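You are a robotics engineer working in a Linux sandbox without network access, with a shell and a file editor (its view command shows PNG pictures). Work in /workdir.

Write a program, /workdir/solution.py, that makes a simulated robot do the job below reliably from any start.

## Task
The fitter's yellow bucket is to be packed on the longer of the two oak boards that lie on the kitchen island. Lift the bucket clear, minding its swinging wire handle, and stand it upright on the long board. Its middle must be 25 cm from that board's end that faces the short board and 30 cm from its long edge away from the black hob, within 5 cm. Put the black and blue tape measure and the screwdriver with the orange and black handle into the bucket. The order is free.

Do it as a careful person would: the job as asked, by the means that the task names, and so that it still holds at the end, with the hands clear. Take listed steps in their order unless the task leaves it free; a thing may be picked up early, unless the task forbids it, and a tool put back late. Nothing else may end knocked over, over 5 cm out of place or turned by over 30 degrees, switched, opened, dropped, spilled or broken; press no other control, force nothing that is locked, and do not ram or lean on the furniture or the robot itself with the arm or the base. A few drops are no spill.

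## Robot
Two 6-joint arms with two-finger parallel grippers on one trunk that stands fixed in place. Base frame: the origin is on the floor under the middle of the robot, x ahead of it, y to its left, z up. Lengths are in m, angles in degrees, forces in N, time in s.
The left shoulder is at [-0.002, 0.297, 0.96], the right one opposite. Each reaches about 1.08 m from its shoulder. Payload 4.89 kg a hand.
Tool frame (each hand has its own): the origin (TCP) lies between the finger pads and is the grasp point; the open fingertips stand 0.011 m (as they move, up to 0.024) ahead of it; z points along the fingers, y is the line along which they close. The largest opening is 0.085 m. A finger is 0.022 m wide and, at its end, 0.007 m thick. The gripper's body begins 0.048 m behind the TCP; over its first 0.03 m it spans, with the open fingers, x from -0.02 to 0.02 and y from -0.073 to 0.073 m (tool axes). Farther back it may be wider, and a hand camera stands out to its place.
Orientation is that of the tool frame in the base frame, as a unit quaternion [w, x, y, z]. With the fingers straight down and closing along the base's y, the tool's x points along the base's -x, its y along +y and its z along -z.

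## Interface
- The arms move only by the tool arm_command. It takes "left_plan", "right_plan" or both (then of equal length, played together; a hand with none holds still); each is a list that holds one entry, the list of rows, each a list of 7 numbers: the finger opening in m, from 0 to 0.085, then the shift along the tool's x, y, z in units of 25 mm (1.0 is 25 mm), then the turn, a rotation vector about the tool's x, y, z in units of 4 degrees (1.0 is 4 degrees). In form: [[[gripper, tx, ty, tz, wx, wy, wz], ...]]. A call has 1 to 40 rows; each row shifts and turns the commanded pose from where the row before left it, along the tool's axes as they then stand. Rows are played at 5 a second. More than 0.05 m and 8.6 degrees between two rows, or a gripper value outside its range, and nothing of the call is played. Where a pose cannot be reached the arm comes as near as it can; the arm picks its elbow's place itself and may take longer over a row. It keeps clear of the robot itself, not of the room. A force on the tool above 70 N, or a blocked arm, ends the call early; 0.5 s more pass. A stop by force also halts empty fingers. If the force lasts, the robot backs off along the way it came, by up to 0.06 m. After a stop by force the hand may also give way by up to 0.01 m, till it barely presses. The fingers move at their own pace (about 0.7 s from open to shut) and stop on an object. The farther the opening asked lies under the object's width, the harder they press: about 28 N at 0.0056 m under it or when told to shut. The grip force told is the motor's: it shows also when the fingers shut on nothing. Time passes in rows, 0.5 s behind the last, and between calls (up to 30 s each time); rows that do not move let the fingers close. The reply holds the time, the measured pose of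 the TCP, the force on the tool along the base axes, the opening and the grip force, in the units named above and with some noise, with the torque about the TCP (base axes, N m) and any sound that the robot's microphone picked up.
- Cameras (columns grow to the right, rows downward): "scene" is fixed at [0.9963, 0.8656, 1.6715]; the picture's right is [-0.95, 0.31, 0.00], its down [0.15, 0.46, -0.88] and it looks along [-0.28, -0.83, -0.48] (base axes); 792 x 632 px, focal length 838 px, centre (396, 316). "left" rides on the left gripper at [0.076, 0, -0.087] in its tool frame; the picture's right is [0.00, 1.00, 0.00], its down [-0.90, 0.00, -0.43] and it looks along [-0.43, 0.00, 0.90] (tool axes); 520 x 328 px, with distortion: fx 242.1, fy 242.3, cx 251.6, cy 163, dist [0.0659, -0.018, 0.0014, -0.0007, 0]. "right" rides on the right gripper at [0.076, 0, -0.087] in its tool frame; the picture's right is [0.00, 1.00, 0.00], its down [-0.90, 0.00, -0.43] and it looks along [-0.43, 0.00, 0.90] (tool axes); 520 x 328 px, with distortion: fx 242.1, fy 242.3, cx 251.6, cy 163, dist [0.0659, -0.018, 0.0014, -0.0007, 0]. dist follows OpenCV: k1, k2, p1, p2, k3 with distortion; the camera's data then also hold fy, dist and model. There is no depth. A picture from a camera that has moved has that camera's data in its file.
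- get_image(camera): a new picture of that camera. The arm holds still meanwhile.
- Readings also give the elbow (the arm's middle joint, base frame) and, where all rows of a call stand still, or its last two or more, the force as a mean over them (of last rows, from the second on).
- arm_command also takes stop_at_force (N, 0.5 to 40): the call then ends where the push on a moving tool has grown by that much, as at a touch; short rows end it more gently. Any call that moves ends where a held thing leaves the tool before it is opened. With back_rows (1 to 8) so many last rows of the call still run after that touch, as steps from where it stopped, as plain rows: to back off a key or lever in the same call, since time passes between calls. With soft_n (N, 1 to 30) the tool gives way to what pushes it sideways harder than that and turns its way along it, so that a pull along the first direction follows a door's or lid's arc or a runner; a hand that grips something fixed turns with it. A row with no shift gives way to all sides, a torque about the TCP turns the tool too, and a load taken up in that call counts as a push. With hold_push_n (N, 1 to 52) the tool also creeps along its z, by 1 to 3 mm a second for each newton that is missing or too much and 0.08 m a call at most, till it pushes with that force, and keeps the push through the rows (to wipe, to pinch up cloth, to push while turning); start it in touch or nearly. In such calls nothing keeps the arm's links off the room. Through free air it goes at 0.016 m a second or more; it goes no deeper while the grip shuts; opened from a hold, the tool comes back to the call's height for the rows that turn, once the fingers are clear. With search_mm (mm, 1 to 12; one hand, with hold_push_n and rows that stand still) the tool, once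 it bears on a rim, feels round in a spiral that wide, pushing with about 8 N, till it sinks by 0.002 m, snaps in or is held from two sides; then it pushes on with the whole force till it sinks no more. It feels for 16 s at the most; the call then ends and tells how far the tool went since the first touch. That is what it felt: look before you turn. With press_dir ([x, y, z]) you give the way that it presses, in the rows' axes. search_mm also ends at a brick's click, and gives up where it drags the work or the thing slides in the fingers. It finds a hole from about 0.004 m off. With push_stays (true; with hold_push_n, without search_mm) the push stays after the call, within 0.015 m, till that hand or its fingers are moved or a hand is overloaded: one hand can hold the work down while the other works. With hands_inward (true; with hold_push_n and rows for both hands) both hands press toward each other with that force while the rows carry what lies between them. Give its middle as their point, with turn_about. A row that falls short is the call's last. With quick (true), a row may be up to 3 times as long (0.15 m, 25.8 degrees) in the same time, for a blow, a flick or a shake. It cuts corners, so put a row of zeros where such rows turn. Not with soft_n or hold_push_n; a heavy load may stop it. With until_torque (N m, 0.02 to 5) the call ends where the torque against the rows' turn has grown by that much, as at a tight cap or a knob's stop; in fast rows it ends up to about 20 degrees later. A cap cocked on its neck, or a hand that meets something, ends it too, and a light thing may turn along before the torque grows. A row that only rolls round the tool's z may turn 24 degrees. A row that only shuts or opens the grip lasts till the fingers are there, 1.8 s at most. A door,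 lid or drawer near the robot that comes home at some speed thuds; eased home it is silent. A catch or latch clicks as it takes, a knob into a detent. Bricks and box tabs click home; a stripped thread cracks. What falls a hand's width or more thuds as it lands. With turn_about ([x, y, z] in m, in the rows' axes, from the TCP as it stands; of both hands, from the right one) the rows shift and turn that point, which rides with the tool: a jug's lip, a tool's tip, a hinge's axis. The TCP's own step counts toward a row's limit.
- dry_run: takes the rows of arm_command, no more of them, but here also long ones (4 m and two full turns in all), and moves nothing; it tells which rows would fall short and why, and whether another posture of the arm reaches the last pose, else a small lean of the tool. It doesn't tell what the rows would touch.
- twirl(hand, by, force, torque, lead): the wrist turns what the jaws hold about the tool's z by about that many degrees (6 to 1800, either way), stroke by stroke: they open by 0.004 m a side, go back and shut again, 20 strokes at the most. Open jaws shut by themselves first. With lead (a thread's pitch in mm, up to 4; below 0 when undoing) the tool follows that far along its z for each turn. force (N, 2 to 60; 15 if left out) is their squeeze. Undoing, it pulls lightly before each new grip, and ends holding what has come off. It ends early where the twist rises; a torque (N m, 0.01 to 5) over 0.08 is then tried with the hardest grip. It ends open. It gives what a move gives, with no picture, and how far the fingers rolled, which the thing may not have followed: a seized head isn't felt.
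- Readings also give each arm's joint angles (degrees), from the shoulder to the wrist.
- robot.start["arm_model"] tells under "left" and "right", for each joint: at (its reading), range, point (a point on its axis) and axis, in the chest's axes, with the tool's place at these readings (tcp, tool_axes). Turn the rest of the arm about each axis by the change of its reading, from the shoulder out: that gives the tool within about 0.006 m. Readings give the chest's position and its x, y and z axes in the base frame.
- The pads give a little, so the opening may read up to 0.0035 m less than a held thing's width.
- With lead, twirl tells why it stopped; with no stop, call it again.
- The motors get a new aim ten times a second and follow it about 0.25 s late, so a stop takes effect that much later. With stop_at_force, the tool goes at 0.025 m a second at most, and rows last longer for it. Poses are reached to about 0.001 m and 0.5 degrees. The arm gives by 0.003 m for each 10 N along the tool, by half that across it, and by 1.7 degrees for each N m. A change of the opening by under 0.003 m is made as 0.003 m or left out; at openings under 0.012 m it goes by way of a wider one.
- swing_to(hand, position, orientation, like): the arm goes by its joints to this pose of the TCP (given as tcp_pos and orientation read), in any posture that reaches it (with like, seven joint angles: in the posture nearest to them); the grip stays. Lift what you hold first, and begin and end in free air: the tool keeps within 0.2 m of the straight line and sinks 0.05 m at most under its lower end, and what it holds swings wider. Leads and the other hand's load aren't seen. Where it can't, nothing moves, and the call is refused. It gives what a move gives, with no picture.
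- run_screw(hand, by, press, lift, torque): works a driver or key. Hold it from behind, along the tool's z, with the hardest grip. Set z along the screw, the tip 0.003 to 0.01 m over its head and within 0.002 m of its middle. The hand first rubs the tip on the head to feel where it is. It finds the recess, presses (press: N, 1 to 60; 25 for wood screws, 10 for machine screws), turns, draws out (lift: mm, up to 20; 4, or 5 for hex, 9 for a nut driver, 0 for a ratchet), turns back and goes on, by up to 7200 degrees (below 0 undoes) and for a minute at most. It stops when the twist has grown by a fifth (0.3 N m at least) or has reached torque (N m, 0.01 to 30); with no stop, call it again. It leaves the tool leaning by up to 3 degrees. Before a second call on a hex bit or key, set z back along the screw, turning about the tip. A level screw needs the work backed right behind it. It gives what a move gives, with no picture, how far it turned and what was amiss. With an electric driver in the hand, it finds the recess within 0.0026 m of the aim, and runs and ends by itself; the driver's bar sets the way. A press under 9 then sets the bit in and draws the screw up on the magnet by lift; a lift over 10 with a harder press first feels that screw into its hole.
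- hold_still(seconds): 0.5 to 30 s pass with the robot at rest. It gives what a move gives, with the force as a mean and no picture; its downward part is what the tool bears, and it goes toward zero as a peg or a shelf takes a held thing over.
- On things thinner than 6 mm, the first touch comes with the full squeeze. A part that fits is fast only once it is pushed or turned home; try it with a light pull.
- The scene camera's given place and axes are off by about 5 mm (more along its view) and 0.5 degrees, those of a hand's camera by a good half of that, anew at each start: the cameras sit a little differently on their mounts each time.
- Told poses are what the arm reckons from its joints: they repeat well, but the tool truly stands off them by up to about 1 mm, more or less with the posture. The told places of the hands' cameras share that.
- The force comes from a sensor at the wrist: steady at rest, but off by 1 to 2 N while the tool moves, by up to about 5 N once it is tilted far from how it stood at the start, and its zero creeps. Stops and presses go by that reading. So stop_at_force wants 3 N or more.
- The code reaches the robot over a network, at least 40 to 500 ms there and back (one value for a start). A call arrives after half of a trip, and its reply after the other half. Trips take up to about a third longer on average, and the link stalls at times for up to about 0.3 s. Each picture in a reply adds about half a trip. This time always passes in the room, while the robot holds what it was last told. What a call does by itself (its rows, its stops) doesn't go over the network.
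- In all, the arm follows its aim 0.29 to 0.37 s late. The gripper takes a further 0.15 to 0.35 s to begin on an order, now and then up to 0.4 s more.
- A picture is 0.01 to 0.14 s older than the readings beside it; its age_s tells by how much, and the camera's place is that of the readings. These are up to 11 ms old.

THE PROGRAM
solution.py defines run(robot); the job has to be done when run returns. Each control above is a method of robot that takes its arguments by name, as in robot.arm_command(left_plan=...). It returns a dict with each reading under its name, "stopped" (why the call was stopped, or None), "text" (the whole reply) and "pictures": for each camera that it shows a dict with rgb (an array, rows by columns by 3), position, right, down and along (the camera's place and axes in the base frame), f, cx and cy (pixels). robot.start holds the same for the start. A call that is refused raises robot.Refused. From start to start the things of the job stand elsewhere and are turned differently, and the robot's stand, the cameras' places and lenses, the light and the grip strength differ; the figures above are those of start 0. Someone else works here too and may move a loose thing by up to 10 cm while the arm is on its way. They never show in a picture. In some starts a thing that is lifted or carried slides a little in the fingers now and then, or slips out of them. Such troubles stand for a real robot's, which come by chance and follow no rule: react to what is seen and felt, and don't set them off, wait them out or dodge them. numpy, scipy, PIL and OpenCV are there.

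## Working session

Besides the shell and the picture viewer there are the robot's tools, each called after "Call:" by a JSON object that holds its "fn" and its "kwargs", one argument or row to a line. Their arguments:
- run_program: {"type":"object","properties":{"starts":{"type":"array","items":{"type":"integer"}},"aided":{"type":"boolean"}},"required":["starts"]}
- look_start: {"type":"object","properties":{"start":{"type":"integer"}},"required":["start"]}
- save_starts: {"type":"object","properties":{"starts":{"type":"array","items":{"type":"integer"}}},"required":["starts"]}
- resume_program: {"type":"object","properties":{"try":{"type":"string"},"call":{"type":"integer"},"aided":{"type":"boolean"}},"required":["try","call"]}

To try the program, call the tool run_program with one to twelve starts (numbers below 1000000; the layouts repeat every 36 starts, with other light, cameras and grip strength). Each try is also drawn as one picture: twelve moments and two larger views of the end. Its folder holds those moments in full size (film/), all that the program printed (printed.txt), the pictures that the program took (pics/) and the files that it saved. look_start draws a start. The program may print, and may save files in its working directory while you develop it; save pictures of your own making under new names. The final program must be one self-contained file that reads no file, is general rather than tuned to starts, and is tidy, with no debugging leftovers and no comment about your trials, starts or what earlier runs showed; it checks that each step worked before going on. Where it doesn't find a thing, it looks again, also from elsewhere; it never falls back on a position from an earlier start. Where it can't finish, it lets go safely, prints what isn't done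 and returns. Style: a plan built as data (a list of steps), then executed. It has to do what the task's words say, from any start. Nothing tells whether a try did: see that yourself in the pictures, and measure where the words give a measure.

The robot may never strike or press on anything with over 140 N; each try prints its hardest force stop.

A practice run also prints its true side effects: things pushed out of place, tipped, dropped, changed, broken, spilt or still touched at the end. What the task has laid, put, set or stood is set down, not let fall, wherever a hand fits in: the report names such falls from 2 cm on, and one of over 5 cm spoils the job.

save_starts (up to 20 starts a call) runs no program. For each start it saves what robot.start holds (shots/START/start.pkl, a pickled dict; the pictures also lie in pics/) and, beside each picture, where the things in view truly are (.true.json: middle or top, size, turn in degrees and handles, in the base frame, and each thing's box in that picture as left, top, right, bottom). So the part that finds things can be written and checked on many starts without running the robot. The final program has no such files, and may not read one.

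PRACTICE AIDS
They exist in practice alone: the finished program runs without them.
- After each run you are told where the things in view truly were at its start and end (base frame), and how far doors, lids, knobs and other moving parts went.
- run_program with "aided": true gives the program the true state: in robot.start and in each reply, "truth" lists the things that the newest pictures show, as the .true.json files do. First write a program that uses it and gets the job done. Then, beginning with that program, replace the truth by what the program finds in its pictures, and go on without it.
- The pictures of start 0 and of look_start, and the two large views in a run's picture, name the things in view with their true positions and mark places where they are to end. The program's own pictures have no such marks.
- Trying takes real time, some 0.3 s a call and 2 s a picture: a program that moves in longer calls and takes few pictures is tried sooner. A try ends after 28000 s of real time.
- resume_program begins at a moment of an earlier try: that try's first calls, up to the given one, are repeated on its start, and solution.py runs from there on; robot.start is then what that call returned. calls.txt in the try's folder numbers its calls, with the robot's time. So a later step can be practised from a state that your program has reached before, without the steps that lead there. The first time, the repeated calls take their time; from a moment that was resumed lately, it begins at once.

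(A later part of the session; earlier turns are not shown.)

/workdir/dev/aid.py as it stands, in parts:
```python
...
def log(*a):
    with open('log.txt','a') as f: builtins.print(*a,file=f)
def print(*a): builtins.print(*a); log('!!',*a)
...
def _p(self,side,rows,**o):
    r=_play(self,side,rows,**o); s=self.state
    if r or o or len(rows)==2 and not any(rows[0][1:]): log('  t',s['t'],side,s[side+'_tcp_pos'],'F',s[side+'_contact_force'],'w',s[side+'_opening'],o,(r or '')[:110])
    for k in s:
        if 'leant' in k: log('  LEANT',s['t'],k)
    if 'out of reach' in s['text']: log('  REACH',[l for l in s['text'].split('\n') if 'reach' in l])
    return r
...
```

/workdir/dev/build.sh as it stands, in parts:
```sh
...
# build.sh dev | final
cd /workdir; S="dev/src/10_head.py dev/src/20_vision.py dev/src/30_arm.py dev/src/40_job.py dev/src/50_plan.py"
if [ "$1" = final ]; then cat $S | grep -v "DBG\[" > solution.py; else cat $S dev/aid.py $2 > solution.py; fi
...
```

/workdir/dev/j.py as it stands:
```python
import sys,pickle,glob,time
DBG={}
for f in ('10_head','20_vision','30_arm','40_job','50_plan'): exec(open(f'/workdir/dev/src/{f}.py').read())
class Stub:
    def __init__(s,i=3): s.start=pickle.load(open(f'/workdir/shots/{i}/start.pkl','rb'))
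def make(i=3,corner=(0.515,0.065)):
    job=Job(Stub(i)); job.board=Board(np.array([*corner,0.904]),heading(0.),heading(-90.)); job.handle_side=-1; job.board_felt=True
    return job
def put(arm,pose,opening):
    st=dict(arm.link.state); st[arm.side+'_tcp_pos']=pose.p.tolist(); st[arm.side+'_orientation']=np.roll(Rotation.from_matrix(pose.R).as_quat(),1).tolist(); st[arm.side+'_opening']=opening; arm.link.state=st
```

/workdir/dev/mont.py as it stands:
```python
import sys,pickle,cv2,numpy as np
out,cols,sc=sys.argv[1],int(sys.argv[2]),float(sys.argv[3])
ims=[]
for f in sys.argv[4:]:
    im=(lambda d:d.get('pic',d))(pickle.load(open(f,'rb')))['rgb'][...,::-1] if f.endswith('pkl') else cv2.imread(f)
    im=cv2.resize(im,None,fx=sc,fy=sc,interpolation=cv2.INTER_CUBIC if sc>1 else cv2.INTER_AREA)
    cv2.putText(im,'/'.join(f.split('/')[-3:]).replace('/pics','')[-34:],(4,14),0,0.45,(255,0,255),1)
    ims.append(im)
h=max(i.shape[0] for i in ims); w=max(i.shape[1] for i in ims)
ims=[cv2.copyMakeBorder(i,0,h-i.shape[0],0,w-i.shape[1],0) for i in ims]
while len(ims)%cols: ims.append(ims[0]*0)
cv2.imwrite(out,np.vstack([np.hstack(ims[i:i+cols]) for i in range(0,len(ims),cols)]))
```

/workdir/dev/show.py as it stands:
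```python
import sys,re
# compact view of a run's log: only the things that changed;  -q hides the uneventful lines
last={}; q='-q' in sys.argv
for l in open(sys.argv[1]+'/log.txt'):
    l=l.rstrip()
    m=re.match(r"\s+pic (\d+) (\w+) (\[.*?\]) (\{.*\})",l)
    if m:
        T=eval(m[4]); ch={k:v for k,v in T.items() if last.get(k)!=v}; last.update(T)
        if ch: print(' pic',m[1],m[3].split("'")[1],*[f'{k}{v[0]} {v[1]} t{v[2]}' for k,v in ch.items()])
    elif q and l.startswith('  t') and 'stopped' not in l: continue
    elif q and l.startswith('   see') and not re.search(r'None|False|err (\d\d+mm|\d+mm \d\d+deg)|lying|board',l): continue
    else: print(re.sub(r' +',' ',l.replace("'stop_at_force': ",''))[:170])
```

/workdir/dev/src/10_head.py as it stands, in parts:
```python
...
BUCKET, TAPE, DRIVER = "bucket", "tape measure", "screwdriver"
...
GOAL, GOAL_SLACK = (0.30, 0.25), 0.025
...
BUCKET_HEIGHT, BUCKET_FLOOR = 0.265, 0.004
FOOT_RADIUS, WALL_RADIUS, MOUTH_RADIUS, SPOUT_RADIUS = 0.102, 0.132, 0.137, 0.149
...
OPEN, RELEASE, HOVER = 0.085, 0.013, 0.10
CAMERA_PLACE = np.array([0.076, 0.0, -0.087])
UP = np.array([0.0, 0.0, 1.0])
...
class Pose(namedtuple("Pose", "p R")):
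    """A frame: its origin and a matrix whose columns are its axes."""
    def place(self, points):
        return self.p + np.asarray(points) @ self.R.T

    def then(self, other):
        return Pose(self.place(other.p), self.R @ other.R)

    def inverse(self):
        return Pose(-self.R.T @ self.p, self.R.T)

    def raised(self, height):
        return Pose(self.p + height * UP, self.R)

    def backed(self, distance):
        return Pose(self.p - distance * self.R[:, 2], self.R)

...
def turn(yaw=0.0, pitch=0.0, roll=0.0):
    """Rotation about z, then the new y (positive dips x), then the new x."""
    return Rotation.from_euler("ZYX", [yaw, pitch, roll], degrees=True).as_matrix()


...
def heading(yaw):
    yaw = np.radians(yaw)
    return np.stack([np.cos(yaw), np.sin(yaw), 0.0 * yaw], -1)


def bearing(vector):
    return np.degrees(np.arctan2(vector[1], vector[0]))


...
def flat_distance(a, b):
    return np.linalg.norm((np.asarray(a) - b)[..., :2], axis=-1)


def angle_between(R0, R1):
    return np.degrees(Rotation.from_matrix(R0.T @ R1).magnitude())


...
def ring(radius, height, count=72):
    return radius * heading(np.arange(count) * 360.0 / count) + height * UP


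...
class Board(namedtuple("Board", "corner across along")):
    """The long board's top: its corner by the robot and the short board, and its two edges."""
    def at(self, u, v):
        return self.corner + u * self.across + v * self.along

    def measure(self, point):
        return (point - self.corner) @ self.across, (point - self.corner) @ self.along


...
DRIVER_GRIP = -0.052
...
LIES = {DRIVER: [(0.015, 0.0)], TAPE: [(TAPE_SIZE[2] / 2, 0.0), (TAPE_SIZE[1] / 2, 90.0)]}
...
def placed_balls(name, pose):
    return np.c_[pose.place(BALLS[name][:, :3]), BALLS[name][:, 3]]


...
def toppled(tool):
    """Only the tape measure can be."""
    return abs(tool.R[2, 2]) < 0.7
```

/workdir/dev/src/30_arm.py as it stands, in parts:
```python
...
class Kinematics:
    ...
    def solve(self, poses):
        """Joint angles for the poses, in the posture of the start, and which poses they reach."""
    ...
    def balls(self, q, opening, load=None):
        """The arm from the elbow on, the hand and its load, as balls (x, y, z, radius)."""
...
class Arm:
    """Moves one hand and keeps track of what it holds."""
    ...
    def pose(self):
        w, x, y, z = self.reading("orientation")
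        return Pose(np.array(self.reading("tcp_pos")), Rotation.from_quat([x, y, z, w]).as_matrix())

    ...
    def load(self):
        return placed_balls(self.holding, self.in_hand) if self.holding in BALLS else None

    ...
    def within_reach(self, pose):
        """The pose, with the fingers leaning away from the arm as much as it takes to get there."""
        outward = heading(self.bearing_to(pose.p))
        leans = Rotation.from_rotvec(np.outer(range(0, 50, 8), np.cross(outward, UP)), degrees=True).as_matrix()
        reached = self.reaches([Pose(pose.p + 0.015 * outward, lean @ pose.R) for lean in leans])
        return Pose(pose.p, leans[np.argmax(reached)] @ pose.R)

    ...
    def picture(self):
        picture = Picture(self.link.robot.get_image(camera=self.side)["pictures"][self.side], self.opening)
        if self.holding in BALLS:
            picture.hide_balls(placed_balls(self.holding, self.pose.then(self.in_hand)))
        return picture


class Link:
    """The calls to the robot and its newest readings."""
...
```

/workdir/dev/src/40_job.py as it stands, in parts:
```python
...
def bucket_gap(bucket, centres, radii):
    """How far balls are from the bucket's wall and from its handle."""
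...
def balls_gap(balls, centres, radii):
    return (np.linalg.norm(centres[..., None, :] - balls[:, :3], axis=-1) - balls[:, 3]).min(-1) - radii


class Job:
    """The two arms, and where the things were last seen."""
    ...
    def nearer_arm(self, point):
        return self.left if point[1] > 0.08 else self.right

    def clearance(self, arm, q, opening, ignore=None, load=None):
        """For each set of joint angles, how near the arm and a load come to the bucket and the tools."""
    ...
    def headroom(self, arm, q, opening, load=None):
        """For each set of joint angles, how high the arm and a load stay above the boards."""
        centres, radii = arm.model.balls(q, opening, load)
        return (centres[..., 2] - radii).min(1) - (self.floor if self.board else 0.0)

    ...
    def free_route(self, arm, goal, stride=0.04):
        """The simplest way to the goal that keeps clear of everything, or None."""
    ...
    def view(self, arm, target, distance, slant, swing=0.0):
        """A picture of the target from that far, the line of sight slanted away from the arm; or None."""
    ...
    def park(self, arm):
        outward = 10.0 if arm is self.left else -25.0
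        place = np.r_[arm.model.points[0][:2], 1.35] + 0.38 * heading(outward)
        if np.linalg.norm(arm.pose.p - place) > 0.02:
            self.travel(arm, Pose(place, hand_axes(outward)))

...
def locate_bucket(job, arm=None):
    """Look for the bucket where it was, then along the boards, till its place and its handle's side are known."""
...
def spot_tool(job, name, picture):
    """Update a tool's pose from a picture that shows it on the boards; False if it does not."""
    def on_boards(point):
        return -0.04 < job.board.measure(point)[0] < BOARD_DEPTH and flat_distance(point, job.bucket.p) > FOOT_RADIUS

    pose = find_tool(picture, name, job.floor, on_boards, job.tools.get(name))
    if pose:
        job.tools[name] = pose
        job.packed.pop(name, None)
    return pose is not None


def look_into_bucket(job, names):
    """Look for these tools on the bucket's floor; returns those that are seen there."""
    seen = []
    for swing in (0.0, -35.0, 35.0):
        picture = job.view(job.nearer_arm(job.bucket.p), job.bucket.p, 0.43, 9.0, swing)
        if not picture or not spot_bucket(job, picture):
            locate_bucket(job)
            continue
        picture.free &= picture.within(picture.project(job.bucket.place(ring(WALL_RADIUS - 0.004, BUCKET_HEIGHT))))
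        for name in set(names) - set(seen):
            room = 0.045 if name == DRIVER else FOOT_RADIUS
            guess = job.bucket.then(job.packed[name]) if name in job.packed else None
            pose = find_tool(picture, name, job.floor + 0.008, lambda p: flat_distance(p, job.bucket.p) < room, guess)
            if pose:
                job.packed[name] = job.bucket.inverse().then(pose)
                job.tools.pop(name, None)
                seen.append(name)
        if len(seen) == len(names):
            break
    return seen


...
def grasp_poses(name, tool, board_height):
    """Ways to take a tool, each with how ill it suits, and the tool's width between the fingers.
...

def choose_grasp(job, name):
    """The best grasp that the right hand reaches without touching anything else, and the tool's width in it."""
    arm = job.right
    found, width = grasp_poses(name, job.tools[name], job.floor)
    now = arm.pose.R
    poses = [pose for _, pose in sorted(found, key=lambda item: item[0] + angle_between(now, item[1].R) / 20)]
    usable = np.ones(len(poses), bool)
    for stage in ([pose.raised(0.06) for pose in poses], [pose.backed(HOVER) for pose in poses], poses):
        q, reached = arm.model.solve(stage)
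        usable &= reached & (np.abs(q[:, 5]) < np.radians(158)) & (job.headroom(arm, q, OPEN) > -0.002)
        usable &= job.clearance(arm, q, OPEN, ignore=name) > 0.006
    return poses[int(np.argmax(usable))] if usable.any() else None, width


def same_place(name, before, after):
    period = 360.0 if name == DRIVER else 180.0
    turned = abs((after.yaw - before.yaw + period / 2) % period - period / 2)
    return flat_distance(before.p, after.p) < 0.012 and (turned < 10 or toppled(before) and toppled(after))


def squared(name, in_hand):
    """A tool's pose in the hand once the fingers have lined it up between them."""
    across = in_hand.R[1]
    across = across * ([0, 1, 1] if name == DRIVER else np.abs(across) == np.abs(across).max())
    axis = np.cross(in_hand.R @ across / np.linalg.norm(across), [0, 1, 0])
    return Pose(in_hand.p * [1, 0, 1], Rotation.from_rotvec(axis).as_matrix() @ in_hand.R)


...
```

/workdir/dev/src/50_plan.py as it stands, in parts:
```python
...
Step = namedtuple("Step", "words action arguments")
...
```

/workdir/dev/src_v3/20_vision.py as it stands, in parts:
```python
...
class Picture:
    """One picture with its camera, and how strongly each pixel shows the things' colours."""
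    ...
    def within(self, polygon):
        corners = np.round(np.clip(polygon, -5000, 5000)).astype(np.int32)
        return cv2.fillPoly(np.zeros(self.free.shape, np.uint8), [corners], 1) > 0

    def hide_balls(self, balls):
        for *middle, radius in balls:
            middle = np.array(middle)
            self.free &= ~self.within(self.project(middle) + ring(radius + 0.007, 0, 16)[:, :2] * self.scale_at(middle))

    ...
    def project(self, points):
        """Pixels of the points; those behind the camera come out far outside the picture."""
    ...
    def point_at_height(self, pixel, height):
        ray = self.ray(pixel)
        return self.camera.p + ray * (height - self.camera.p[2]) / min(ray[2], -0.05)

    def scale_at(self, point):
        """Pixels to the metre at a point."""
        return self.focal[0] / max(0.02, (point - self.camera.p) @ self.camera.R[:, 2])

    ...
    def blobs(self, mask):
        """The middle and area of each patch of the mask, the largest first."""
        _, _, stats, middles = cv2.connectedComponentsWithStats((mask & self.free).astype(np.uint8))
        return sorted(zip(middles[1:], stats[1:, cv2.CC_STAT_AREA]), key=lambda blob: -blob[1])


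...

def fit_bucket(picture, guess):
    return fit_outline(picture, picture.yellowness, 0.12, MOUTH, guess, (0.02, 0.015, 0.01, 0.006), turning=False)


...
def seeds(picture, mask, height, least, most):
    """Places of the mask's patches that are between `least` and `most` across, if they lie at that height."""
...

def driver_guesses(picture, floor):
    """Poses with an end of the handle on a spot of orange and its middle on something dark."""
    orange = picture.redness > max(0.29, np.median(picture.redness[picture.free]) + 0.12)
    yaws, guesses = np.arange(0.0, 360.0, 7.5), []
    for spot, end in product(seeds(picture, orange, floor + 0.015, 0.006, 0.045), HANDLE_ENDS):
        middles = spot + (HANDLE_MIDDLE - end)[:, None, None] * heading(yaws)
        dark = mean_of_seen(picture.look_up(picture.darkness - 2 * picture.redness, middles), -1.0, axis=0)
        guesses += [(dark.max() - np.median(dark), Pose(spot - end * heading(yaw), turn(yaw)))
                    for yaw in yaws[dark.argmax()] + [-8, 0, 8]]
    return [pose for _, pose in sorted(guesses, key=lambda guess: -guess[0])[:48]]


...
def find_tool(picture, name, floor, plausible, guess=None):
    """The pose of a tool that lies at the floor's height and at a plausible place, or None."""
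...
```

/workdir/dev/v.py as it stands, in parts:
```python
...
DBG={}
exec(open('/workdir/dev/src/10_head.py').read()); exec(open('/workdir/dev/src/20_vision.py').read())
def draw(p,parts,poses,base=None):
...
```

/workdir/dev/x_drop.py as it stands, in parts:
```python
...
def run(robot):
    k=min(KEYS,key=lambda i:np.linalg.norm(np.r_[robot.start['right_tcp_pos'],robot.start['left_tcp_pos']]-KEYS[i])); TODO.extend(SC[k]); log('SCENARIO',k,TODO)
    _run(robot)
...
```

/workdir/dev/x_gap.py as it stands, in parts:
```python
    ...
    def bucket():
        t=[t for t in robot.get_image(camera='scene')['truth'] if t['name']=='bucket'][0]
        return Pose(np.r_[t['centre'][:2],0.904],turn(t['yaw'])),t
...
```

View /workdir/tmp.png

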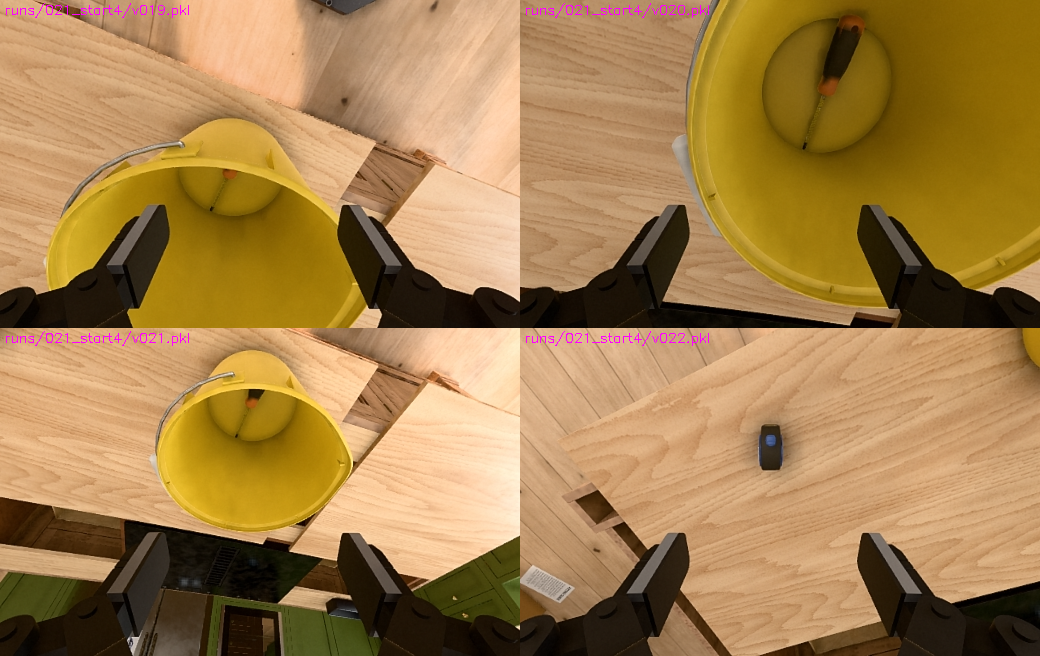

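```bash
cd /workdir && sed -n '/FORCED/,$p' runs/021_start4/log.txt | grep -v "^  pic" | cut -c1-130 | sed -n 18,50p; python3 dev/show.py runs/021_start8 -q | sed -n '/FORCED/,$p' | cut -c1-150;  python3 dev/show.py runs/021_start1 -q | sed -n '/FORCED/,$p' | cut -c1-150
```

```text
   see 19 screwdriver None None   None
   see 20 screwdriver [ 0.604 -0.199  0.918] 177  err 111mm 180deg [0.86 0.89 1.   1.11 2.54 0.12]
== put the screwdriver into the bucket 227.8
!! Could not put the screwdriver into the bucket: the screwdriver lies where the hand cannot take it.
== free the hands 227.8
== find the bucket 227.8
   see 21 bucket [ 0.712 -0.204  0.903] 26 -1 err 4mm 1deg
== find the tools 231.4
   see 22 tape measure [ 0.722 -0.709  0.937] -23  err 1mm 1deg [1.08 1.   1.   1.   0.16]
   see 23 screwdriver None None   None
   see 24 screwdriver [ 0.605 -0.198  0.918] 176  err 111mm 179deg [0.86 0.9  1.   1.08 2.58 0.12]
== put the screwdriver into the bucket 245.1
!! Could not put the screwdriver into the bucket: the screwdriver lies where the hand cannot take it.
== free the hands 245.1
== find the bucket 245.1
   see 25 bucket [ 0.712 -0.204  0.903] 26 -1 err 4mm 1deg
== find the tools 248.7
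   see 26 tape measure [ 0.722 -0.709  0.937] -23  err 1mm 1deg [1.08 1.   1.   1.   0.12]
   see 27 screwdriver None None   None
   see 28 screwdriver [ 0.604 -0.198  0.918] 176  err 111mm 179deg [0.87 0.9  1.   1.08 2.55 0.12]
== put the screwdriver into the bucket 262.5
!! Could not put the screwdriver into the bucket: the screwdriver lies where the hand cannot take it.
== free the hands 262.5
== find the bucket 262.5
   see 29 bucket [ 0.712 -0.204  0.903] 26 -1 err 4mm 1deg
== find the tools 266.1
   see 30 tape measure [ 0.722 -0.709  0.937] -23  err 1mm 1deg [1.08 1.   1.   1.   0.14]
   see 31 screwdriver None None   None
   see 32 screwdriver [ 0.604 -0.199  0.918] 177  err 111mm 180deg [0.86 0.89 1.   1.09 2.56 0.12]
== put the screwdriver into the bucket 279.9
!! Could not put the screwdriver into the bucket: the screwdriver lies where the hand cannot take it.
== free the hands 279.9
== find the bucket 279.9
FORCED DROP tape measure [ 0.664 -0.376 1.268]
!! Could not put the tape measure into the bucket: the tape measure has slipped out of the right hand.
== free the hands 249.6
== find the bucket 249.6
 pic 18 view bucket[0.666, -0.261, 1.036] 22.0 t0 tape m[0.725, -0.27, 0.942] 86.0 t114 cross [0.664, -0.26, 0.933] 33.0 t13
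== find the tools 254.8
 see 19 tape measure None None None
 see 20 tape measure None None None
 see 21 tape measure None None None
 see 22 tape measure None None None
 see 23 tape measure None None None
 see 24 tape measure None None None
 see 25 tape measure None None None
 see 26 tape measure None None None
 see 27 tape measure None None None
 see 28 tape measure None None None
 see 29 tape measure None None None
 see 30 tape measure None None None
 see 31 tape measure None None None
 see 32 tape measure None None None
 see 33 tape measure None None None
 see 34 tape measure None None None
 see 35 tape measure None None None
 see 36 tape measure None None None
== lift the bucket to its place 351.9
 t 376.3 right [0.6899, -0.2456, 1.1295] F [0.2, -1.0, -0.6] w 0.0161 {10} stopped in row 18 (right hand): the force on the tool changed by as much as
 pic 40 view bucket[0.819, -0.285, 1.036] 22.0 t0 tape m[0.879, -0.294, 0.942] 86.0 t114 cross [0.818, -0.285, 0.933] 33.0 t17
== look the job over 388.1
!! Could not look the job over: the job is not yet as asked.
== free the hands 390.5
== find the bucket 390.5
== find the tools 393.0
 see 43 tape measure None None None
== look the job over 398.4
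 see 46 tape measure [ 0.891 -0.288 0.927] -177 lying err 13mm 83deg [1. 1. 1. 0.99 0.02]
== free the hands 399.7
== draw the hands back 399.7
!! The packed bucket stands at its place.
FORCED DROP screwdriver [ 0.71 -0.38 1.254]
!! Could not put the screwdriver into the bucket: the screwdriver has slipped out of the right hand.
== free the hands 174.8
== find the bucket 174.8
 pic 14 view cross [0.733, -0.258, 0.912] -19.0 t157
== find the tools 185.4
== lift the bucket away from the tools 193.1
 pic 19 view bucket[0.861, -0.059, 1.036] 22.0 t0
== set the screwdriver aside 238.5
 t 274.3 right [0.7337, -0.5183, 0.9323] F [0.1, -0.3, 1.1] w 0.0335 {4} stopped in row 10 (right hand): the force on the tool changed by as much as w
 pic 22 lay_aside cross [0.764, -0.479, 0.912] 52.0 t157
== lift the bucket to the long board's near corner 279.7
 pic 25 view bucket[0.71, -0.187, 1.036] 22.0 t0
== put the screwdriver into the bucket 327.3
 WAY screwdriver z 0.971 at 223 gap [0.015] under 0.0 up 0.4 [-68. 15. 14. 0. 20.] 289
 pic 28 lower_into_bucket cross [0.705, -0.191, 1.223] 41.0 t144
 HELD screwdriver [-7. -1. -5.] tilt 144 16
 pic 29 view cross [0.707, -0.186, 0.923] 44.0 t151
== put the tape measure into the bucket 385.1
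 WAY tape measure z 0.972 at 146 gap [0.013] under 0.003 up 1.2 [-45. 13. 5. 3. 7.] 227
 pic 32 lower_into_bucket tape m[0.678, -0.161, 1.249] -168.0 t19
 HELD tape measure [3. 1. 1.] tilt 19 19
 pic 33 view tape m[0.665, -0.165, 0.941] -168.0 t1
== lift the bucket to its place 438.4
 pic 36 view bucket[0.857, -0.196, 1.036] 14.0 t0 tape m[0.816, -0.169, 0.941] -176.0 t1 cross [0.854, -0.195, 0.922] 37.0 t138
== look the job over 470.1
 see 37 tape measure [ 0.819 -0.181 0.946] 88 err 12mm 84deg [0.85 0.92 0.68 0.95 0.08]
== free the hands 472.3
== draw the hands back 472.3
!! The packed bucket stands at its place.
```

```bash
cd /workdir && python3 dev/show.py runs/021_start5 -q | sed -n '/near corner/,$p' | cut -c1-150 | grep -v "^== f"
```

```text
== lift the bucket to the long board's near corner 95.3
FORCED DROP bucket [0.611 0.038 1.182]
!! Could not lift the bucket to the long board's near corner: the bucket was halted on its way.
 t 127.1 left [0.611, 0.0387, 1.1812] F [1.0, 1.1, 1.4] w 0.0076 {10} stopped in row 6 (left hand): the force on the tool changed by as much as was as
 pic 11 view bucket[0.73, -0.033, 1.036] 8.0 t0
== lift the bucket to the long board's near corner 149.9
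 pic 16 view bucket[0.665, -0.246, 1.036] 31.0 t0
== put the screwdriver into the bucket 195.8
 WAY screwdriver z 0.969 at 213 gap [0.016] under -0.0 up 0.4 [-71. 16. 14. 0. 20.] 271
 pic 19 lower_into_bucket cross [0.66, -0.253, 1.228] 29.0 t17
 HELD screwdriver [-5. -2. 1.] tilt 17 16
 pic 20 view cross [0.666, -0.249, 0.93] 29.0 t19
== put the tape measure into the bucket 256.9
 WAY tape measure z 0.969 at 131 gap [0.013] under 0.0 up 0.4 [-46. 13. 2. 0. 6.] 236
 pic 23 lower_into_bucket tape m[0.636, -0.223, 1.244] -168.0 t1 cross [0.666, -0.249, 0.93] 29.0 t20
 HELD tape measure [2. 0. 0.] tilt 1 1
 pic 24 view tape m[0.63, -0.224, 0.941] -168.0 t1
== lift the bucket to its place 312.2
FORCED DROP bucket [ 0.598 -0.249 1.184]
!! Could not lift the bucket to its place: the bucket was halted on its way.
 t 336.1 right [0.5985, -0.248, 1.184] F [0.4, 0.4, 2.4] w 0.0052 {10} stopped in row 6 (right hand): the force on the tool changed by as much as was 
 pic 27 view bucket[0.735, -0.275, 1.036] 24.0 t0 tape m[0.705, -0.25, 0.941] -175.0 t1 cross [0.735, -0.278, 0.929] 23.0 t23
== lift the bucket to its place 350.4
 pic 32 view bucket[0.814, -0.281, 1.036] 25.0 t0 tape m[0.783, -0.257, 0.941] -174.0 t1 cross [0.814, -0.284, 0.929] 24.0 t24
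== look the job over 383.7
== draw the hands back 386.1
!! The packed bucket stands at its place.
```

```bash
cd /workdir && grep "pic \(2[0-4]\|4[1-6]\) " runs/021_start8/log.txt | cut -c1-80; python3 dev/mont.py tmp.png 3 0.8 runs/021_start8/v0{21,22,23,41,43,46}.pkl
```

```text
  pic 20 right ['view', 'looks', 'locate_tool'] {'bucket': ([0.666, -0.261, 1.03
  pic 21 right ['view', 'look_into_bucket', 'locate_tool'] {'bucket': ([0.666, -
  pic 22 right ['view', 'look_into_bucket', 'locate_tool'] {'bucket': ([0.666, -
  pic 23 right ['view', 'look_into_bucket', 'locate_tool'] {'bucket': ([0.666, -
  pic 24 right ['view', 'looks', 'locate_tool'] {'bucket': ([0.666, -0.261, 1.03
  pic 41 right ['view', 'look_into_bucket', 'inspect'] {'bucket': ([0.819, -0.28
  pic 42 right ['view', 'locate_bucket', '<lambda>'] {'bucket': ([0.819, -0.285,
  pic 43 right ['view', 'looks', 'locate_tool'] {'bucket': ([0.819, -0.285, 1.03
  pic 44 right ['view', 'look_into_bucket', 'locate_tool'] {'bucket': ([0.819, -
  pic 45 right ['view', 'look_into_bucket', 'locate_tools'] {'bucket': ([0.819, 
  pic 46 right ['view', 'look_into_bucket', 'inspect'] {'bucket': ([0.819, -0.28
```

View /workdir/tmp.png

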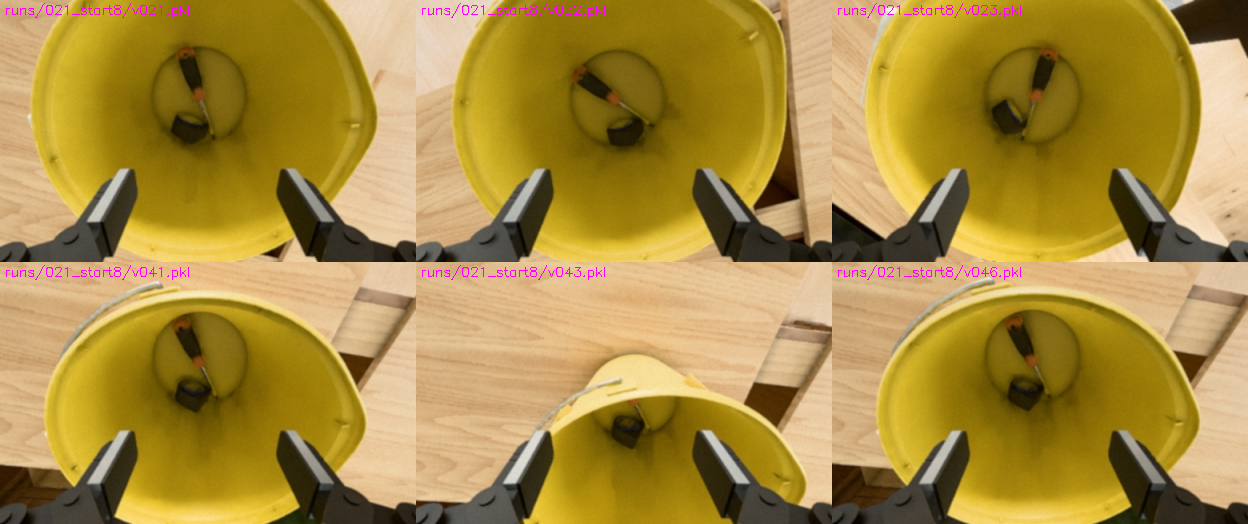

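```bash
cd /workdir && cat > dev/t8.py <<'EOF'
exec(open('/workdir/dev/j.py').read())
import re
rows=[]
for d in sorted(glob.glob('runs/019_*')+glob.glob('runs/02[01]_*')):
  for f in sorted(glob.glob(d+'/v*.pkl')):
    v=pickle.load(open(f,'rb'))
    if 'look_into_bucket' not in v['who'] or 'bucket' not in v['truth']: continue
    T=v['truth']; b=Pose(np.r_[T['bucket']['centre'][:2],0.904],turn(0)); p=Picture(v['pic'],v['opening'])
    p.free&=p.within(p.project(b.place(ring(WALL_RADIUS-0.004,BUCKET_HEIGHT))))
    t=T.get('tape measure'); has=bool(t and flat_distance(t['centre'],b.p)<0.1); s=T.get('cross screwdriver')
    if s and flat_distance(s['centre'],b.p)<0.1:
        c=np.array(s['centre']); p.hide_balls(placed_balls(DRIVER,Pose(c+[0.005,0.005,0],turn(bearing(c-s['handles'][0])+4,10))))
    out=[]
    for th in (0.5,0.7,0.9):
        dark=p.darkness>np.median(p.darkness[p.free])+th
        bl=p.blobs(dark); out.append(round(1e3*np.sqrt(bl[0][1])/p.scale_at(p.point_at_height(bl[0][0],0.94))) if bl else 0)
    rows.append((has,*out,f))
for has in (True,False):
    a=np.array([r[1:4] for r in rows if r[0]==has]); print(has,len(a),a.min(0),np.median(a,0),a.max(0))
print([r for r in rows if not r[0] and r[2]>25]); print([r for r in rows if r[0] and r[2]<36])
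EOF
python3 dev/t8.py
cat > dev/t9.py <<'EOF'
exec(open('/workdir/dev/j.py').read())
job=make(0,(0.515,-0.035)); arm=job.right
job.bucket=Pose(np.array([0.665,-0.252,0.904]),turn(21)); job.tools={TAPE:Pose(np.array([0.679,-0.462,0.9375]),turn(3))}
st=pickle.load(open(sorted(glob.glob('runs/021_start0/v*.pkl'))[-1],'rb'))['state']; arm.link.state={**arm.link.state,**st}
g,w=choose_grasp(job,TAPE); print(arm.pose.p,g.p,g.R[:,2].round(2),g.R[:,0].round(2))
for h in (0,0.05,0.1,0.15,0.2,0.25,0.3):
    q,ok=arm.model.solve([arm.within_reach(g.backed(HOVER).raised(h)),g.backed(HOVER).raised(h)]); print(h,ok,job.clearance(arm,q,OPEN).round(3))
print(job.free_route(arm,g.backed(HOVER)) is not None)
EOF
python3 dev/t9.py
```

```text
True 47 [43 42 40] [64. 54. 52.] [84 65 58]
False 56 [4 0 0] [14.  5.  0.] [35 15  9]
[]
[]
[ 0.6624 -0.2527  1.2331] [ 0.6884806  -0.46150314  0.96358347] [-0.34 -0.02 -0.94] [-0.94 -0.05  0.34]
0 [ True  True] [0.01 0.01]
0.05 [ True  True] [-0.001 -0.001]
0.1 [ True  True] [0.006 0.006]
0.15 [ True False] [0.042 0.019]
0.2 [ True False] [ 0.085 -0.062]
0.25 [ True False] [ 0.132 -0.049]
0.3 [ True False] [ 0.18  -0.036]
False
```

```bash
cd /workdir && python3 - <<'EOF'
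def sub(f,a,b):
    s=open(f).read(); assert s.count(a)==1,(f,a,s.count(a)); open(f,'w').write(s.replace(a,b))
H,V,A,J,P='dev/src/10_head.py','dev/src/20_vision.py','dev/src/30_arm.py','dev/src/40_job.py','dev/src/50_plan.py'
sub(V,'''def driver_guesses(''','''def find_dark_lump(picture, floor):
    """A rough pose of a dark thing of the tape measure's size, for when none of its blue shows; or None."""
    dark = picture.darkness > np.median(picture.darkness[picture.free]) + 0.7
    return next((Pose(place, np.eye(3)) for place in seeds(picture, dark, floor + 0.03, 0.03, 0.09)), None)


def driver_guesses(''')
sub(V,'''def fit_bucket(picture''','''def inside_of(picture, bucket):
    """The pixels that show the bucket's inside."""
    if picture.camera.p[2] < bucket.p[2] + BUCKET_HEIGHT + 0.03:
        return np.zeros_like(picture.free)
    return picture.within(picture.project(bucket.place(ring(WALL_RADIUS - 0.004, BUCKET_HEIGHT))))


def fit_bucket(picture''')
sub(J,'''    pose = find_tool(picture, name, job.floor, on_boards''','''    picture.free &= ~inside_of(picture, job.bucket)
    pose = find_tool(picture, name, job.floor, on_boards''')
sub(J,'''        picture.free &= picture.within(picture.project(job.bucket.place(ring(WALL_RADIUS - 0.004, BUCKET_HEIGHT))))
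        for name in set(names) - set(seen):
''','''        picture.free &= inside_of(picture, job.bucket)
        for name in sorted(set(names) - set(seen)):
''')
sub(J,'''< room, guess)
''','''< room, guess)
            if not pose and name == TAPE and DRIVER in job.packed:
                picture.hide_balls(placed_balls(DRIVER, job.bucket.then(job.packed[DRIVER])))
                pose = find_dark_lump(picture, job.floor) if picture.free.any() else None
''')
s=open(J).read()
a=s.index('def choose_grasp'); b=s.index('def same_place')
s=s[:a]+'''def choose_grasp(job, name):
    """The best grasp that the right hand gets to without touching anything else, and the tool's width in it."""
    arm = job.right
    found, width = grasp_poses(name, job.tools[name], job.floor)
    now, poses = arm.pose.R, [pose for _, pose in found]
    hovers = [pose.backed(HOVER) for pose in poses]
    usable, room = np.ones(len(poses), bool), np.full(len(poses), 0.027)
    for stage in (poses, hovers, [pose.raised(0.06) for pose in poses]):
        q, reached = arm.model.solve(stage)
        usable &= reached & (np.abs(q[:, 5]) < np.radians(158)) & (job.headroom(arm, q, OPEN) > -0.002)
        room = np.minimum(room, job.clearance(arm, q, OPEN, ignore=name))
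    for height in (0.05, 0.1):
        q, reached = arm.model.solve([pose.raised(height) for pose in hovers])
        room = np.where(reached, np.minimum(room, job.clearance(arm, q, OPEN, ignore=name)), room)
    costs = np.array([cost + angle_between(now, pose.R) / 20 for cost, pose in found]) - 1000 * room
    best = [i for i in np.argsort(costs) if usable[i] and room[i] > 0.006][:6]
    return next((poses[i] for i in best if job.free_route(arm, hovers[i])), None), width


'''+s[b:]
open(J,'w').write(s)
EOF
python3 dev/t9.py | tail -9; python3 - <<'EOF'
import json,glob
for i in range(18):
    import pickle
    T={}
    for f in glob.glob(f'/workdir/shots/{i}/**/*.true.json',recursive=True):
        d=json.load(open(f)); d=d if isinstance(d,list) else d.get('things',d)
        for t in d: T[t['name']]=t
    if i==0: print({k:v for k,v in T.items() if 'board' in k})
    b=T['long oak board']['top']; c=(b[0]-0.335,b[1]+0.531)
    print(i,[round(x,3) for x in c],*[(k[:4],round(T[k]['centre'][0]-c[0],2),round(c[1]-T[k]['centre'][1],2),T[k]['yaw']) for k in ('bucket','tape measure','cross screwdriver') if k in T])
EOF
```

```text
[ 0.6624 -0.2527  1.2331] [ 0.68798632 -0.46981362  0.96837608] [-0.27  0.24 -0.93] [-0.96 -0.12  0.25]
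0 [ True  True] [0.039 0.039]
0.05 [ True  True] [0.024 0.024]
0.1 [ True  True] [0.041 0.041]
0.15 [ True  True] [0.071 0.072]
0.2 [ True False] [0.112 0.051]
0.25 [ True False] [0.155 0.075]
0.3 [ True False] [0.2   0.112]
True
{'long oak board': {'name': 'long oak board', 'top': [0.85, -0.566, 0.904], 'size': [0.96, 0.56], 'yaw': -90.0}}
0 [0.515, -0.035] ('buck', 0.29, -0.27, 0.0) ('tape', 0.24, 0.25, -43.0) ('cros', 0.11, 0.39, 171.0)
1 [0.565, 0.065] ('buck', 0.29, -0.28, 0.0) ('tape', 0.14, 0.18, 161.0) ('cros', 0.15, 0.3, -147.0)
2 [0.515, 0.065] ('buck', 0.29, -0.28, 0.0) ('tape', 0.23, 0.04, 96.0) ('cros', 0.11, 0.44, 43.0)
3 [0.515, 0.065] ('buck', 0.29, -0.28, 0.0) ('tape', 0.25, 0.18, 16.0) ('cros', 0.11, 0.25, -94.0)
4 [0.565, 0.015] ('buck', 0.29, -0.27, 0.0) ('tape', 0.05, 0.05, -127.0) ('cros', 0.16, 0.4, 132.0)
5 [0.515, -0.035] ('buck', 0.29, -0.27, 0.0) ('tape', 0.05, 0.11, -109.0) ('cros', 0.19, 0.39, 13.0)
6 [0.515, -0.035] ('buck', 0.29, -0.27, 0.0) ('tape', 0.27, 0.15, -17.0) ('cros', 0.24, 0.41, -13.0)
7 [0.565, 0.015] ('buck', 0.29, -0.27, 0.0) ('tape', 0.24, 0.18, 66.0) ('cros', 0.1, 0.26, 114.0)
8 [0.515, -0.035] ('buck', 0.29, -0.27, 0.0) ('tape', 0.19, 0.11, 52.0) ('cros', 0.14, 0.33, -57.0)
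9 [0.515, 0.015] ('buck', 0.29, -0.27, 0.0) ('tape', 0.18, 0.29, 108.0) ('cros', 0.06, 0.24, -109.0)
10 [0.515, 0.015] ('buck', 0.29, -0.27, 0.0) ('tape', 0.3, 0.11, 130.0) ('cros', 0.17, 0.39, -97.0)
11 [0.515, 0.065] ('buck', 0.29, -0.28, 0.0) ('tape', 0.29, 0.1, -69.0) ('cros', 0.1, 0.07, -75.0)
12 [0.515, 0.015] ('buck', 0.29, -0.27, 0.0) ('tape', 0.18, 0.12, 179.0) ('cros', 0.1, 0.42, -35.0)
13 [0.565, -0.035] ('buck', 0.29, -0.27, 0.0) ('tape', 0.18, 0.26, 108.0) ('cros', 0.15, 0.45, -76.0)
14 [0.565, 0.015] ('buck', 0.29, -0.27, 0.0) ('tape', 0.34, 0.07, -166.0) ('cros', 0.23, 0.41, 168.0)
15 [0.515, 0.015] ('buck', 0.29, -0.27, 0.0) ('tape', 0.19, 0.11, -43.0) ('cros', 0.07, 0.47, -137.0)
16 [0.565, 0.065] ('buck', 0.29, -0.28, 0.0) ('tape', 0.31, 0.1, -52.0) ('cros', 0.13, 0.14, -158.0)
17 [0.515, 0.065] ('buck', 0.29, -0.28, 0.0) ('tape', 0.24, 0.12, 146.0) ('cros', 0.09, 0.19, -57.0)
```

```bash
cd /workdir && cat > dev/fuzz.py <<'EOF'
"""Kinematic stand-in for the robot, to find dead ends of the planner: fuzz.py first last [p_slip] [-v]"""
exec(open('/workdir/dev/j.py').read())
import builtins
V='-v' in sys.argv; sys.argv=[a for a in sys.argv if a!='-v']
PS=float(sys.argv[3]) if len(sys.argv)>3 else 0.5
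class Lost(Exception): pass
class Refused(Exception): pass
Stub.Refused=Refused
class W: pass
def note(*a):
    W.log.append(' '.join(map(str,a)))
    if V: builtins.print(*a)
def print(*a): note('!!',*a)
def uv(p): return tuple(np.round(W.board.measure(p),2).tolist())
def settle(name,p,h,yaw):
    r=W.rng; d=abs(r.normal())*(0.02+0.12*h) if r.random()>(0.3 if name==TAPE and h>0.2 else 0) else r.uniform(0.12,0.29)
    a=r.normal(-10,30) if d>0.08 else r.uniform(-180,180)
    q=p+d*heading(a); lie=name==TAPE and r.random()<0.1+h
    yaw=yaw+r.normal(0,10+200*h); ht,roll=LIES[name][int(lie)]
    if flat_distance(p,W.bucket.p)<0.125 and h>0.2:
        W.inside[name]=W.bucket.inverse().then(Pose(W.bucket.p+0.03*UP+(name==TAPE)*0.05*heading(a),turn(yaw))); W.tools.pop(name); note('fell inside'); W.fell=True; return
    pose=Pose(np.r_[q[:2],0.904+ht],turn(yaw,0,roll)); W.tools[name]=push_out(name,pose)
    u,v=W.board.measure(W.tools[name].p); note('landed',name,uv(W.tools[name].p),round(yaw),'lying'*lie)
    if u<0 or u>0.67 or v>1.06 or v<0: raise Lost('fell off the board')
def push_out(name,pose):
    for _ in range(60):
        b=placed_balls(name,pose)
        if bucket_gap(W.bucket,b[:,:3],b[:,3]).min()<0.002: pose=Pose(pose.p+0.005*heading(bearing(pose.p-W.bucket.p)),pose.R); continue
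        o=[t for k,t in W.tools.items() if k!=name and balls_gap(placed_balls(k,t),b[:,:3],b[:,3]).min()<0.004]
        if not o: break
        pose=Pose(pose.p+0.005*heading(bearing(pose.p-o[0].p)),pose.R)
    return pose
def play(self,side,rows,**o):
    arm=getattr(W.job,side); pose=arm.pose; op=arm.opening; W.calls+=1; poses=[]; stop=None
    if W.calls>3000: raise Lost('endless')
    g=rows[0][0]
    if len(rows)==2 and not any(rows[0][1:]) and not any(rows[1][1:]):
        op=g
        if g>0.02 and W.held and W.held[0]==side:
            _,name,rel=W.held; t=pose.then(rel); W.held=None
            if name==BUCKET: W.bucket=Pose(np.r_[t.p[:2],0.904],turn(t.yaw)); note('bucket stands',uv(t.p))
            elif flat_distance(t.p,W.bucket.p)<0.1: W.inside[name]=W.bucket.inverse().then(t); W.tools.pop(name); note('packed',name)
            else:
                lie=name==TAPE and toppled(t); ht,roll=LIES[name][int(lie)]
                W.tools[name]=Pose(np.r_[t.p[:2],0.904+ht],turn(t.yaw,0,roll) if not lie else t.R); note('laid',name,uv(t.p),'lying'*lie)
        if g==0:
            if abs(flat_distance(pose.p,W.bucket.p)-0.13)<0.03 and pose.p[2]>1.1: W.held=(side,BUCKET,pose.inverse().then(W.bucket)); op=0.009
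            for k,t in W.tools.items():
                if np.linalg.norm(pose.p-t.place([DRIVER_GRIP*(k==DRIVER),0,0]))<0.04:
                    W.held=(side,k,squared(k,pose.inverse().then(t))); op=0.032 if k==DRIVER or not toppled(t) else 0.07
                    W.slip=W.rng.integers(5,40) if W.rng.random()<W.ps else 10**9
    else:
        for r in rows:
            if np.linalg.norm(r[1:4])*0.025>0.05 or np.linalg.norm(r[4:])*4>8.6: raise Lost('row too long')
            pose=pose.then(Pose(np.array(r[1:4])*0.025,Rotation.from_rotvec(np.array(r[4:])*4,degrees=True).as_matrix())); poses.append(pose)
            if W.held and W.held[0]==side and W.held[1]!=BUCKET and not o:
                W.slip-=1; t=pose.then(W.held[2])
                if W.slip<=0 and flat_distance(t.p,W.bucket.p)>0.125:
                    name=W.held[1]; W.held=None; op=0.0; stop='left'; settle(name,t.p,t.p[2]-0.93,t.yaw); W.slips+=1; break
        q,ok=arm.model.solve(poses); c,r=arm.model.balls(q[ok],op) if ok.any() else (None,None)
        if c is not None and not (W.held and W.held[1]==BUCKET) and not W.pinch:
            gap=bucket_gap(W.bucket,c,r).min()
            if gap<-0.004 and not W.blind: note('TOUCH bucket',round(gap,3)); W.touch=min(W.touch,gap)
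        if W.held and W.held[1]==BUCKET:
            for p in poses:
                b=p.then(W.held[2])
                for k,t in W.tools.items():
                    bl=placed_balls(k,t)
                    if bucket_gap(b,bl[:,:3],bl[:,3]).min()<0 and bl[:,2].max()+0.015>b.p[2]: W.hit=True
    put(arm,pose,op); self.state['stopped']=stop; self.state[side+'_contact_force']=[0,0,-5.0]
    return stop
Link.play=play; Link.pause=lambda s:None
class Pic:
    def __init__(s,arm):
        T=arm.pose; s.cam=T.then(Pose(CAMERA_PLACE,np.array([[0,1,0],[-.9,0,-.43],[-.43,0,.9]]).T)); s.free=True; W.pics+=1; W.blind=False
        if W.moves and W.rng.random()<0.12:
            W.moves-=1; k=W.rng.choice([BUCKET]+list(W.tools)); d=W.rng.uniform(0.06,0.1)*heading(W.rng.uniform(0,360))
            if not (W.held and W.held[1]==k):
                if k==BUCKET:
                    n=Pose(W.bucket.p+d,W.bucket.R); u,v=W.board.measure(n.p); q,_=arm.model.solve([T]); c,r=arm.model.balls(q,arm.opening)
                    if u>0.1 and bucket_gap(n,c,r).min()>0 and all(bucket_gap(n,placed_balls(a,t)[:,:3],0.02).min()>0 for a,t in W.tools.items()): W.bucket=n; note('moved bucket',uv(n.p))
                else:
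                    n=push_out(k,Pose(W.tools[k].p+d,W.tools[k].R)); u,v=W.board.measure(n.p)
                    if u>0.03 and v>0.03: W.tools[k]=n; note('moved',k,uv(n.p))
    def sees(s,p,inside=False):
        x,y,z=(p-s.cam.p)@s.cam.R
        if z<0.03 or abs(x/z)>0.95 or not -0.62<y/z<0.45 or z>0.9: return False
        line=p+np.linspace(0.02,1,40)[:,None]*(s.cam.p-p)
        return inside is None or bucket_gap(W.bucket,line,0.0).min()>0.004
Arm.picture=lambda s:Pic(s)
def noisy(pose,sd): return Pose(pose.p+np.r_[W.rng.normal(0,sd,2),0],turn(W.rng.normal(0,2))@pose.R)
def spot_bucket(job,pic):
    if not (pic.sees(W.bucket.p+0.265*UP,None) or sum(pic.sees(p,None) for p in W.bucket.place(ring(0.137,0.265,12)))>=3): return False
    n=noisy(W.bucket,0.003); job.handle_side=-1
    job.bucket=Pose((job.bucket.p+n.p)/2,n.R) if job.bucket and flat_distance(job.bucket.p,n.p)<0.018 else n; return True
def spot_tool(job,name,pic):
    if name not in W.tools or not pic.sees(W.tools[name].p): return False
    job.tools[name]=noisy(W.tools[name],0.002); job.packed.pop(name,None); return True
def look_into_bucket(job,names):
    pic=job.view(job.nearer_arm(job.bucket.p),job.bucket.p,0.43,9.0,0.0)
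    if not pic or not spot_bucket(job,pic): locate_bucket(job)
    seen=[n for n in names if n in W.inside]
    for n in seen: job.packed[n]=W.inside[n]; job.tools.pop(n,None)
    return seen
def mouth_contrast(pic,foot,n): return np.array([0.2*(flat_distance(foot,W.bucket.p)<0.02)])
def locate_board(job):
    job.park(job.left); job.board=W.board; job.overviews=[]
def feel_board(job): job.board_felt=True
_ji=Job.__init__
def ji(s,r): _ji(s,r); W.job=s
Job.__init__=ji
_cb=carry_bucket
def carry_bucket(job,place):
    W.pinch=True; W.carries+=1
    try: _cb(job,place)
    finally: W.pinch=False
_ex=execute
def execute(job,plan): return _ex(job,[Step(s.words,lambda j,*a,s=s:(V and note('==',s.words),s.action(j,*a)),s.arguments) for s in plan])
def trial(seed):
    r=W.rng=np.random.default_rng(seed); W.log=[]; W.calls=W.pics=W.slips=W.carries=0; W.held=None; W.inside={}; W.touch=0; W.hit=W.fell=W.pinch=W.blind=False; W.moves=r.integers(0,3); W.ps=PS
    W.board=Board(np.array([r.choice([0.515,0.565]),r.choice([-0.035,0.015,0.065]),0.904]),heading(0.),heading(-90.))
    W.bucket=Pose(W.board.at(0.285,-0.275),turn(0)); W.tools={}
    W.tools[TAPE]=Pose(W.board.at(r.uniform(0.04,0.37),r.uniform(0.03,0.33))+0.0335*UP,turn(r.uniform(0,360)))
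    W.tools[DRIVER]=push_out(DRIVER,Pose(W.board.at(r.uniform(0.06,0.3),r.uniform(0.07,0.5))+0.015*UP,turn(r.uniform(0,360))))
    note('start',W.board.corner,*[(k,uv(t.p),round(t.yaw)) for k,t in W.tools.items()])
    t=time.time(); res='ok'
    try:
        run(Stub(int(r.integers(0,18))))
        if len(W.inside)<2 or flat_distance(W.bucket.p,W.board.at(*GOAL))>0.04: res='FAIL'
    except Lost as e: res='LOST '+str(e)
    odd=sorted({l.split(': ')[-1] for l in W.log if l.startswith('!! Could') and 'slipped' not in l})
    builtins.print(seed,res,'slips',W.slips,'carries',W.carries,'calls',W.calls,f'{time.time()-t:.0f}s','touch %.3f'%W.touch if W.touch else '','HIT'*W.hit,'fell-in'*W.fell,odd or '',flush=True)
for seed in range(int(sys.argv[1]),int(sys.argv[2])): trial(seed)
EOF
export OMP_NUM_THREADS=1 OPENBLAS_NUM_THREADS=1; (timeout 500 python3 dev/fuzz.py 0 25 > /tmp/f0.txt 2>&1 &) ; timeout 500 python3 dev/fuzz.py 25 50 > /tmp/f1.txt 2>&1; sleep 5; cat /tmp/f0.txt /tmp/f1.txt | cut -c1-220
```

```text
Traceback (most recent call last):
  File "/workdir/dev/fuzz.py", line 133, in <module>
    for seed in range(int(sys.argv[1]),int(sys.argv[2])): trial(seed)
                                                          ~~~~~^^^^^^
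  File "/workdir/dev/fuzz.py", line 128, in trial
    run(Stub(int(r.integers(0,18))))
    ~~~^^^^^^^^^^^^^^^^^^^^^^^^^^^^^
  File "<string>", line 85, in run
  File "/workdir/dev/fuzz.py", line 118, in execute
    def execute(job,plan): return _ex(job,[Step(s.words,lambda j,*a,s=s:(V and note('==',s.words),s.action(j,*a)),s.arguments) for s in plan])
                                  ~~~^^^^^^^^^^^^^^^^^^^^^^^^^^^^^^^^^^^^^^^^^^^^^^^^^^^^^^^^^^^^^^^^^^^^^^^^^^^^^^^^^^^^^^^^^^^^^^^^^^^^^^^^^
  File "<string>", line 76, in execute
  File "/workdir/dev/fuzz.py", line 118, in <lambda>
    def execute(job,plan): return _ex(job,[Step(s.words,lambda j,*a,s=s:(V and note('==',s.words),s.action(j,*a)),s.arguments) for s in plan])
                                                                                                  ~~~~~~~~^^^^^^
  File "<string>", line 387, in lay_aside
  File "<string>", line 376, in lay_down
  File "<string>", line 86, in travel
  File "<string>", line 152, in follow
  File "<string>", line 152, in <genexpr>
  File "/workdir/dev/fuzz.py", line 59, in play
    name=W.held[1]; W.held=None; op=0.0; stop='left'; settle(name,t.p,t.p[2]-0.93,t.yaw); W.slips+=1; break
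                                                      ~~~~~~^^^^^^^^^^^^^^^^^^^^^^^^^^^^
  File "/workdir/dev/fuzz.py", line 23, in settle
    u,v=W.board.measure(W.tools[name].p); note('landed',name,uv(W.tools[name].p),round(yaw),'lying'*lie)
                                                                                            ~~~~~~~^~~~
TypeError: can't multiply sequence by non-int of type 'numpy.bool'
Traceback (most recent call last):
  File "/workdir/dev/fuzz.py", line 133, in <module>
    for seed in range(int(sys.argv[1]),int(sys.argv[2])): trial(seed)
                                                          ~~~~~^^^^^^
  File "/workdir/dev/fuzz.py", line 128, in trial
    run(Stub(int(r.integers(0,18))))
    ~~~^^^^^^^^^^^^^^^^^^^^^^^^^^^^^
  File "<string>", line 85, in run
  File "/workdir/dev/fuzz.py", line 118, in execute
    def execute(job,plan): return _ex(job,[Step(s.words,lambda j,*a,s=s:(V and note('==',s.words),s.action(j,*a)),s.arguments) for s in plan])
                                  ~~~^^^^^^^^^^^^^^^^^^^^^^^^^^^^^^^^^^^^^^^^^^^^^^^^^^^^^^^^^^^^^^^^^^^^^^^^^^^^^^^^^^^^^^^^^^^^^^^^^^^^^^^^^
  File "<string>", line 76, in execute
  File "/workdir/dev/fuzz.py", line 118, in <lambda>
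    def execute(job,plan): return _ex(job,[Step(s.words,lambda j,*a,s=s:(V and note('==',s.words),s.action(j,*a)),s.arguments) for s in plan])
                                                                                                  ~~~~~~~~^^^^^^
  File "<string>", line 387, in lay_aside
  File "<string>", line 381, in lay_down
  File "<string>", line 183, in let_go
  File "<string>", line 180, in set_grip
  File "/workdir/dev/fuzz.py", line 45, in play
    W.tools[name]=Pose(np.r_[t.p[:2],0.904+ht],turn(t.yaw,0,roll) if not lie else t.R); note('laid',name,uv(t.p),'lying'*lie)
                                                                                                                 ~~~~~~~^~~~
TypeError: can't multiply sequence by non-int of type 'numpy.bool'
```

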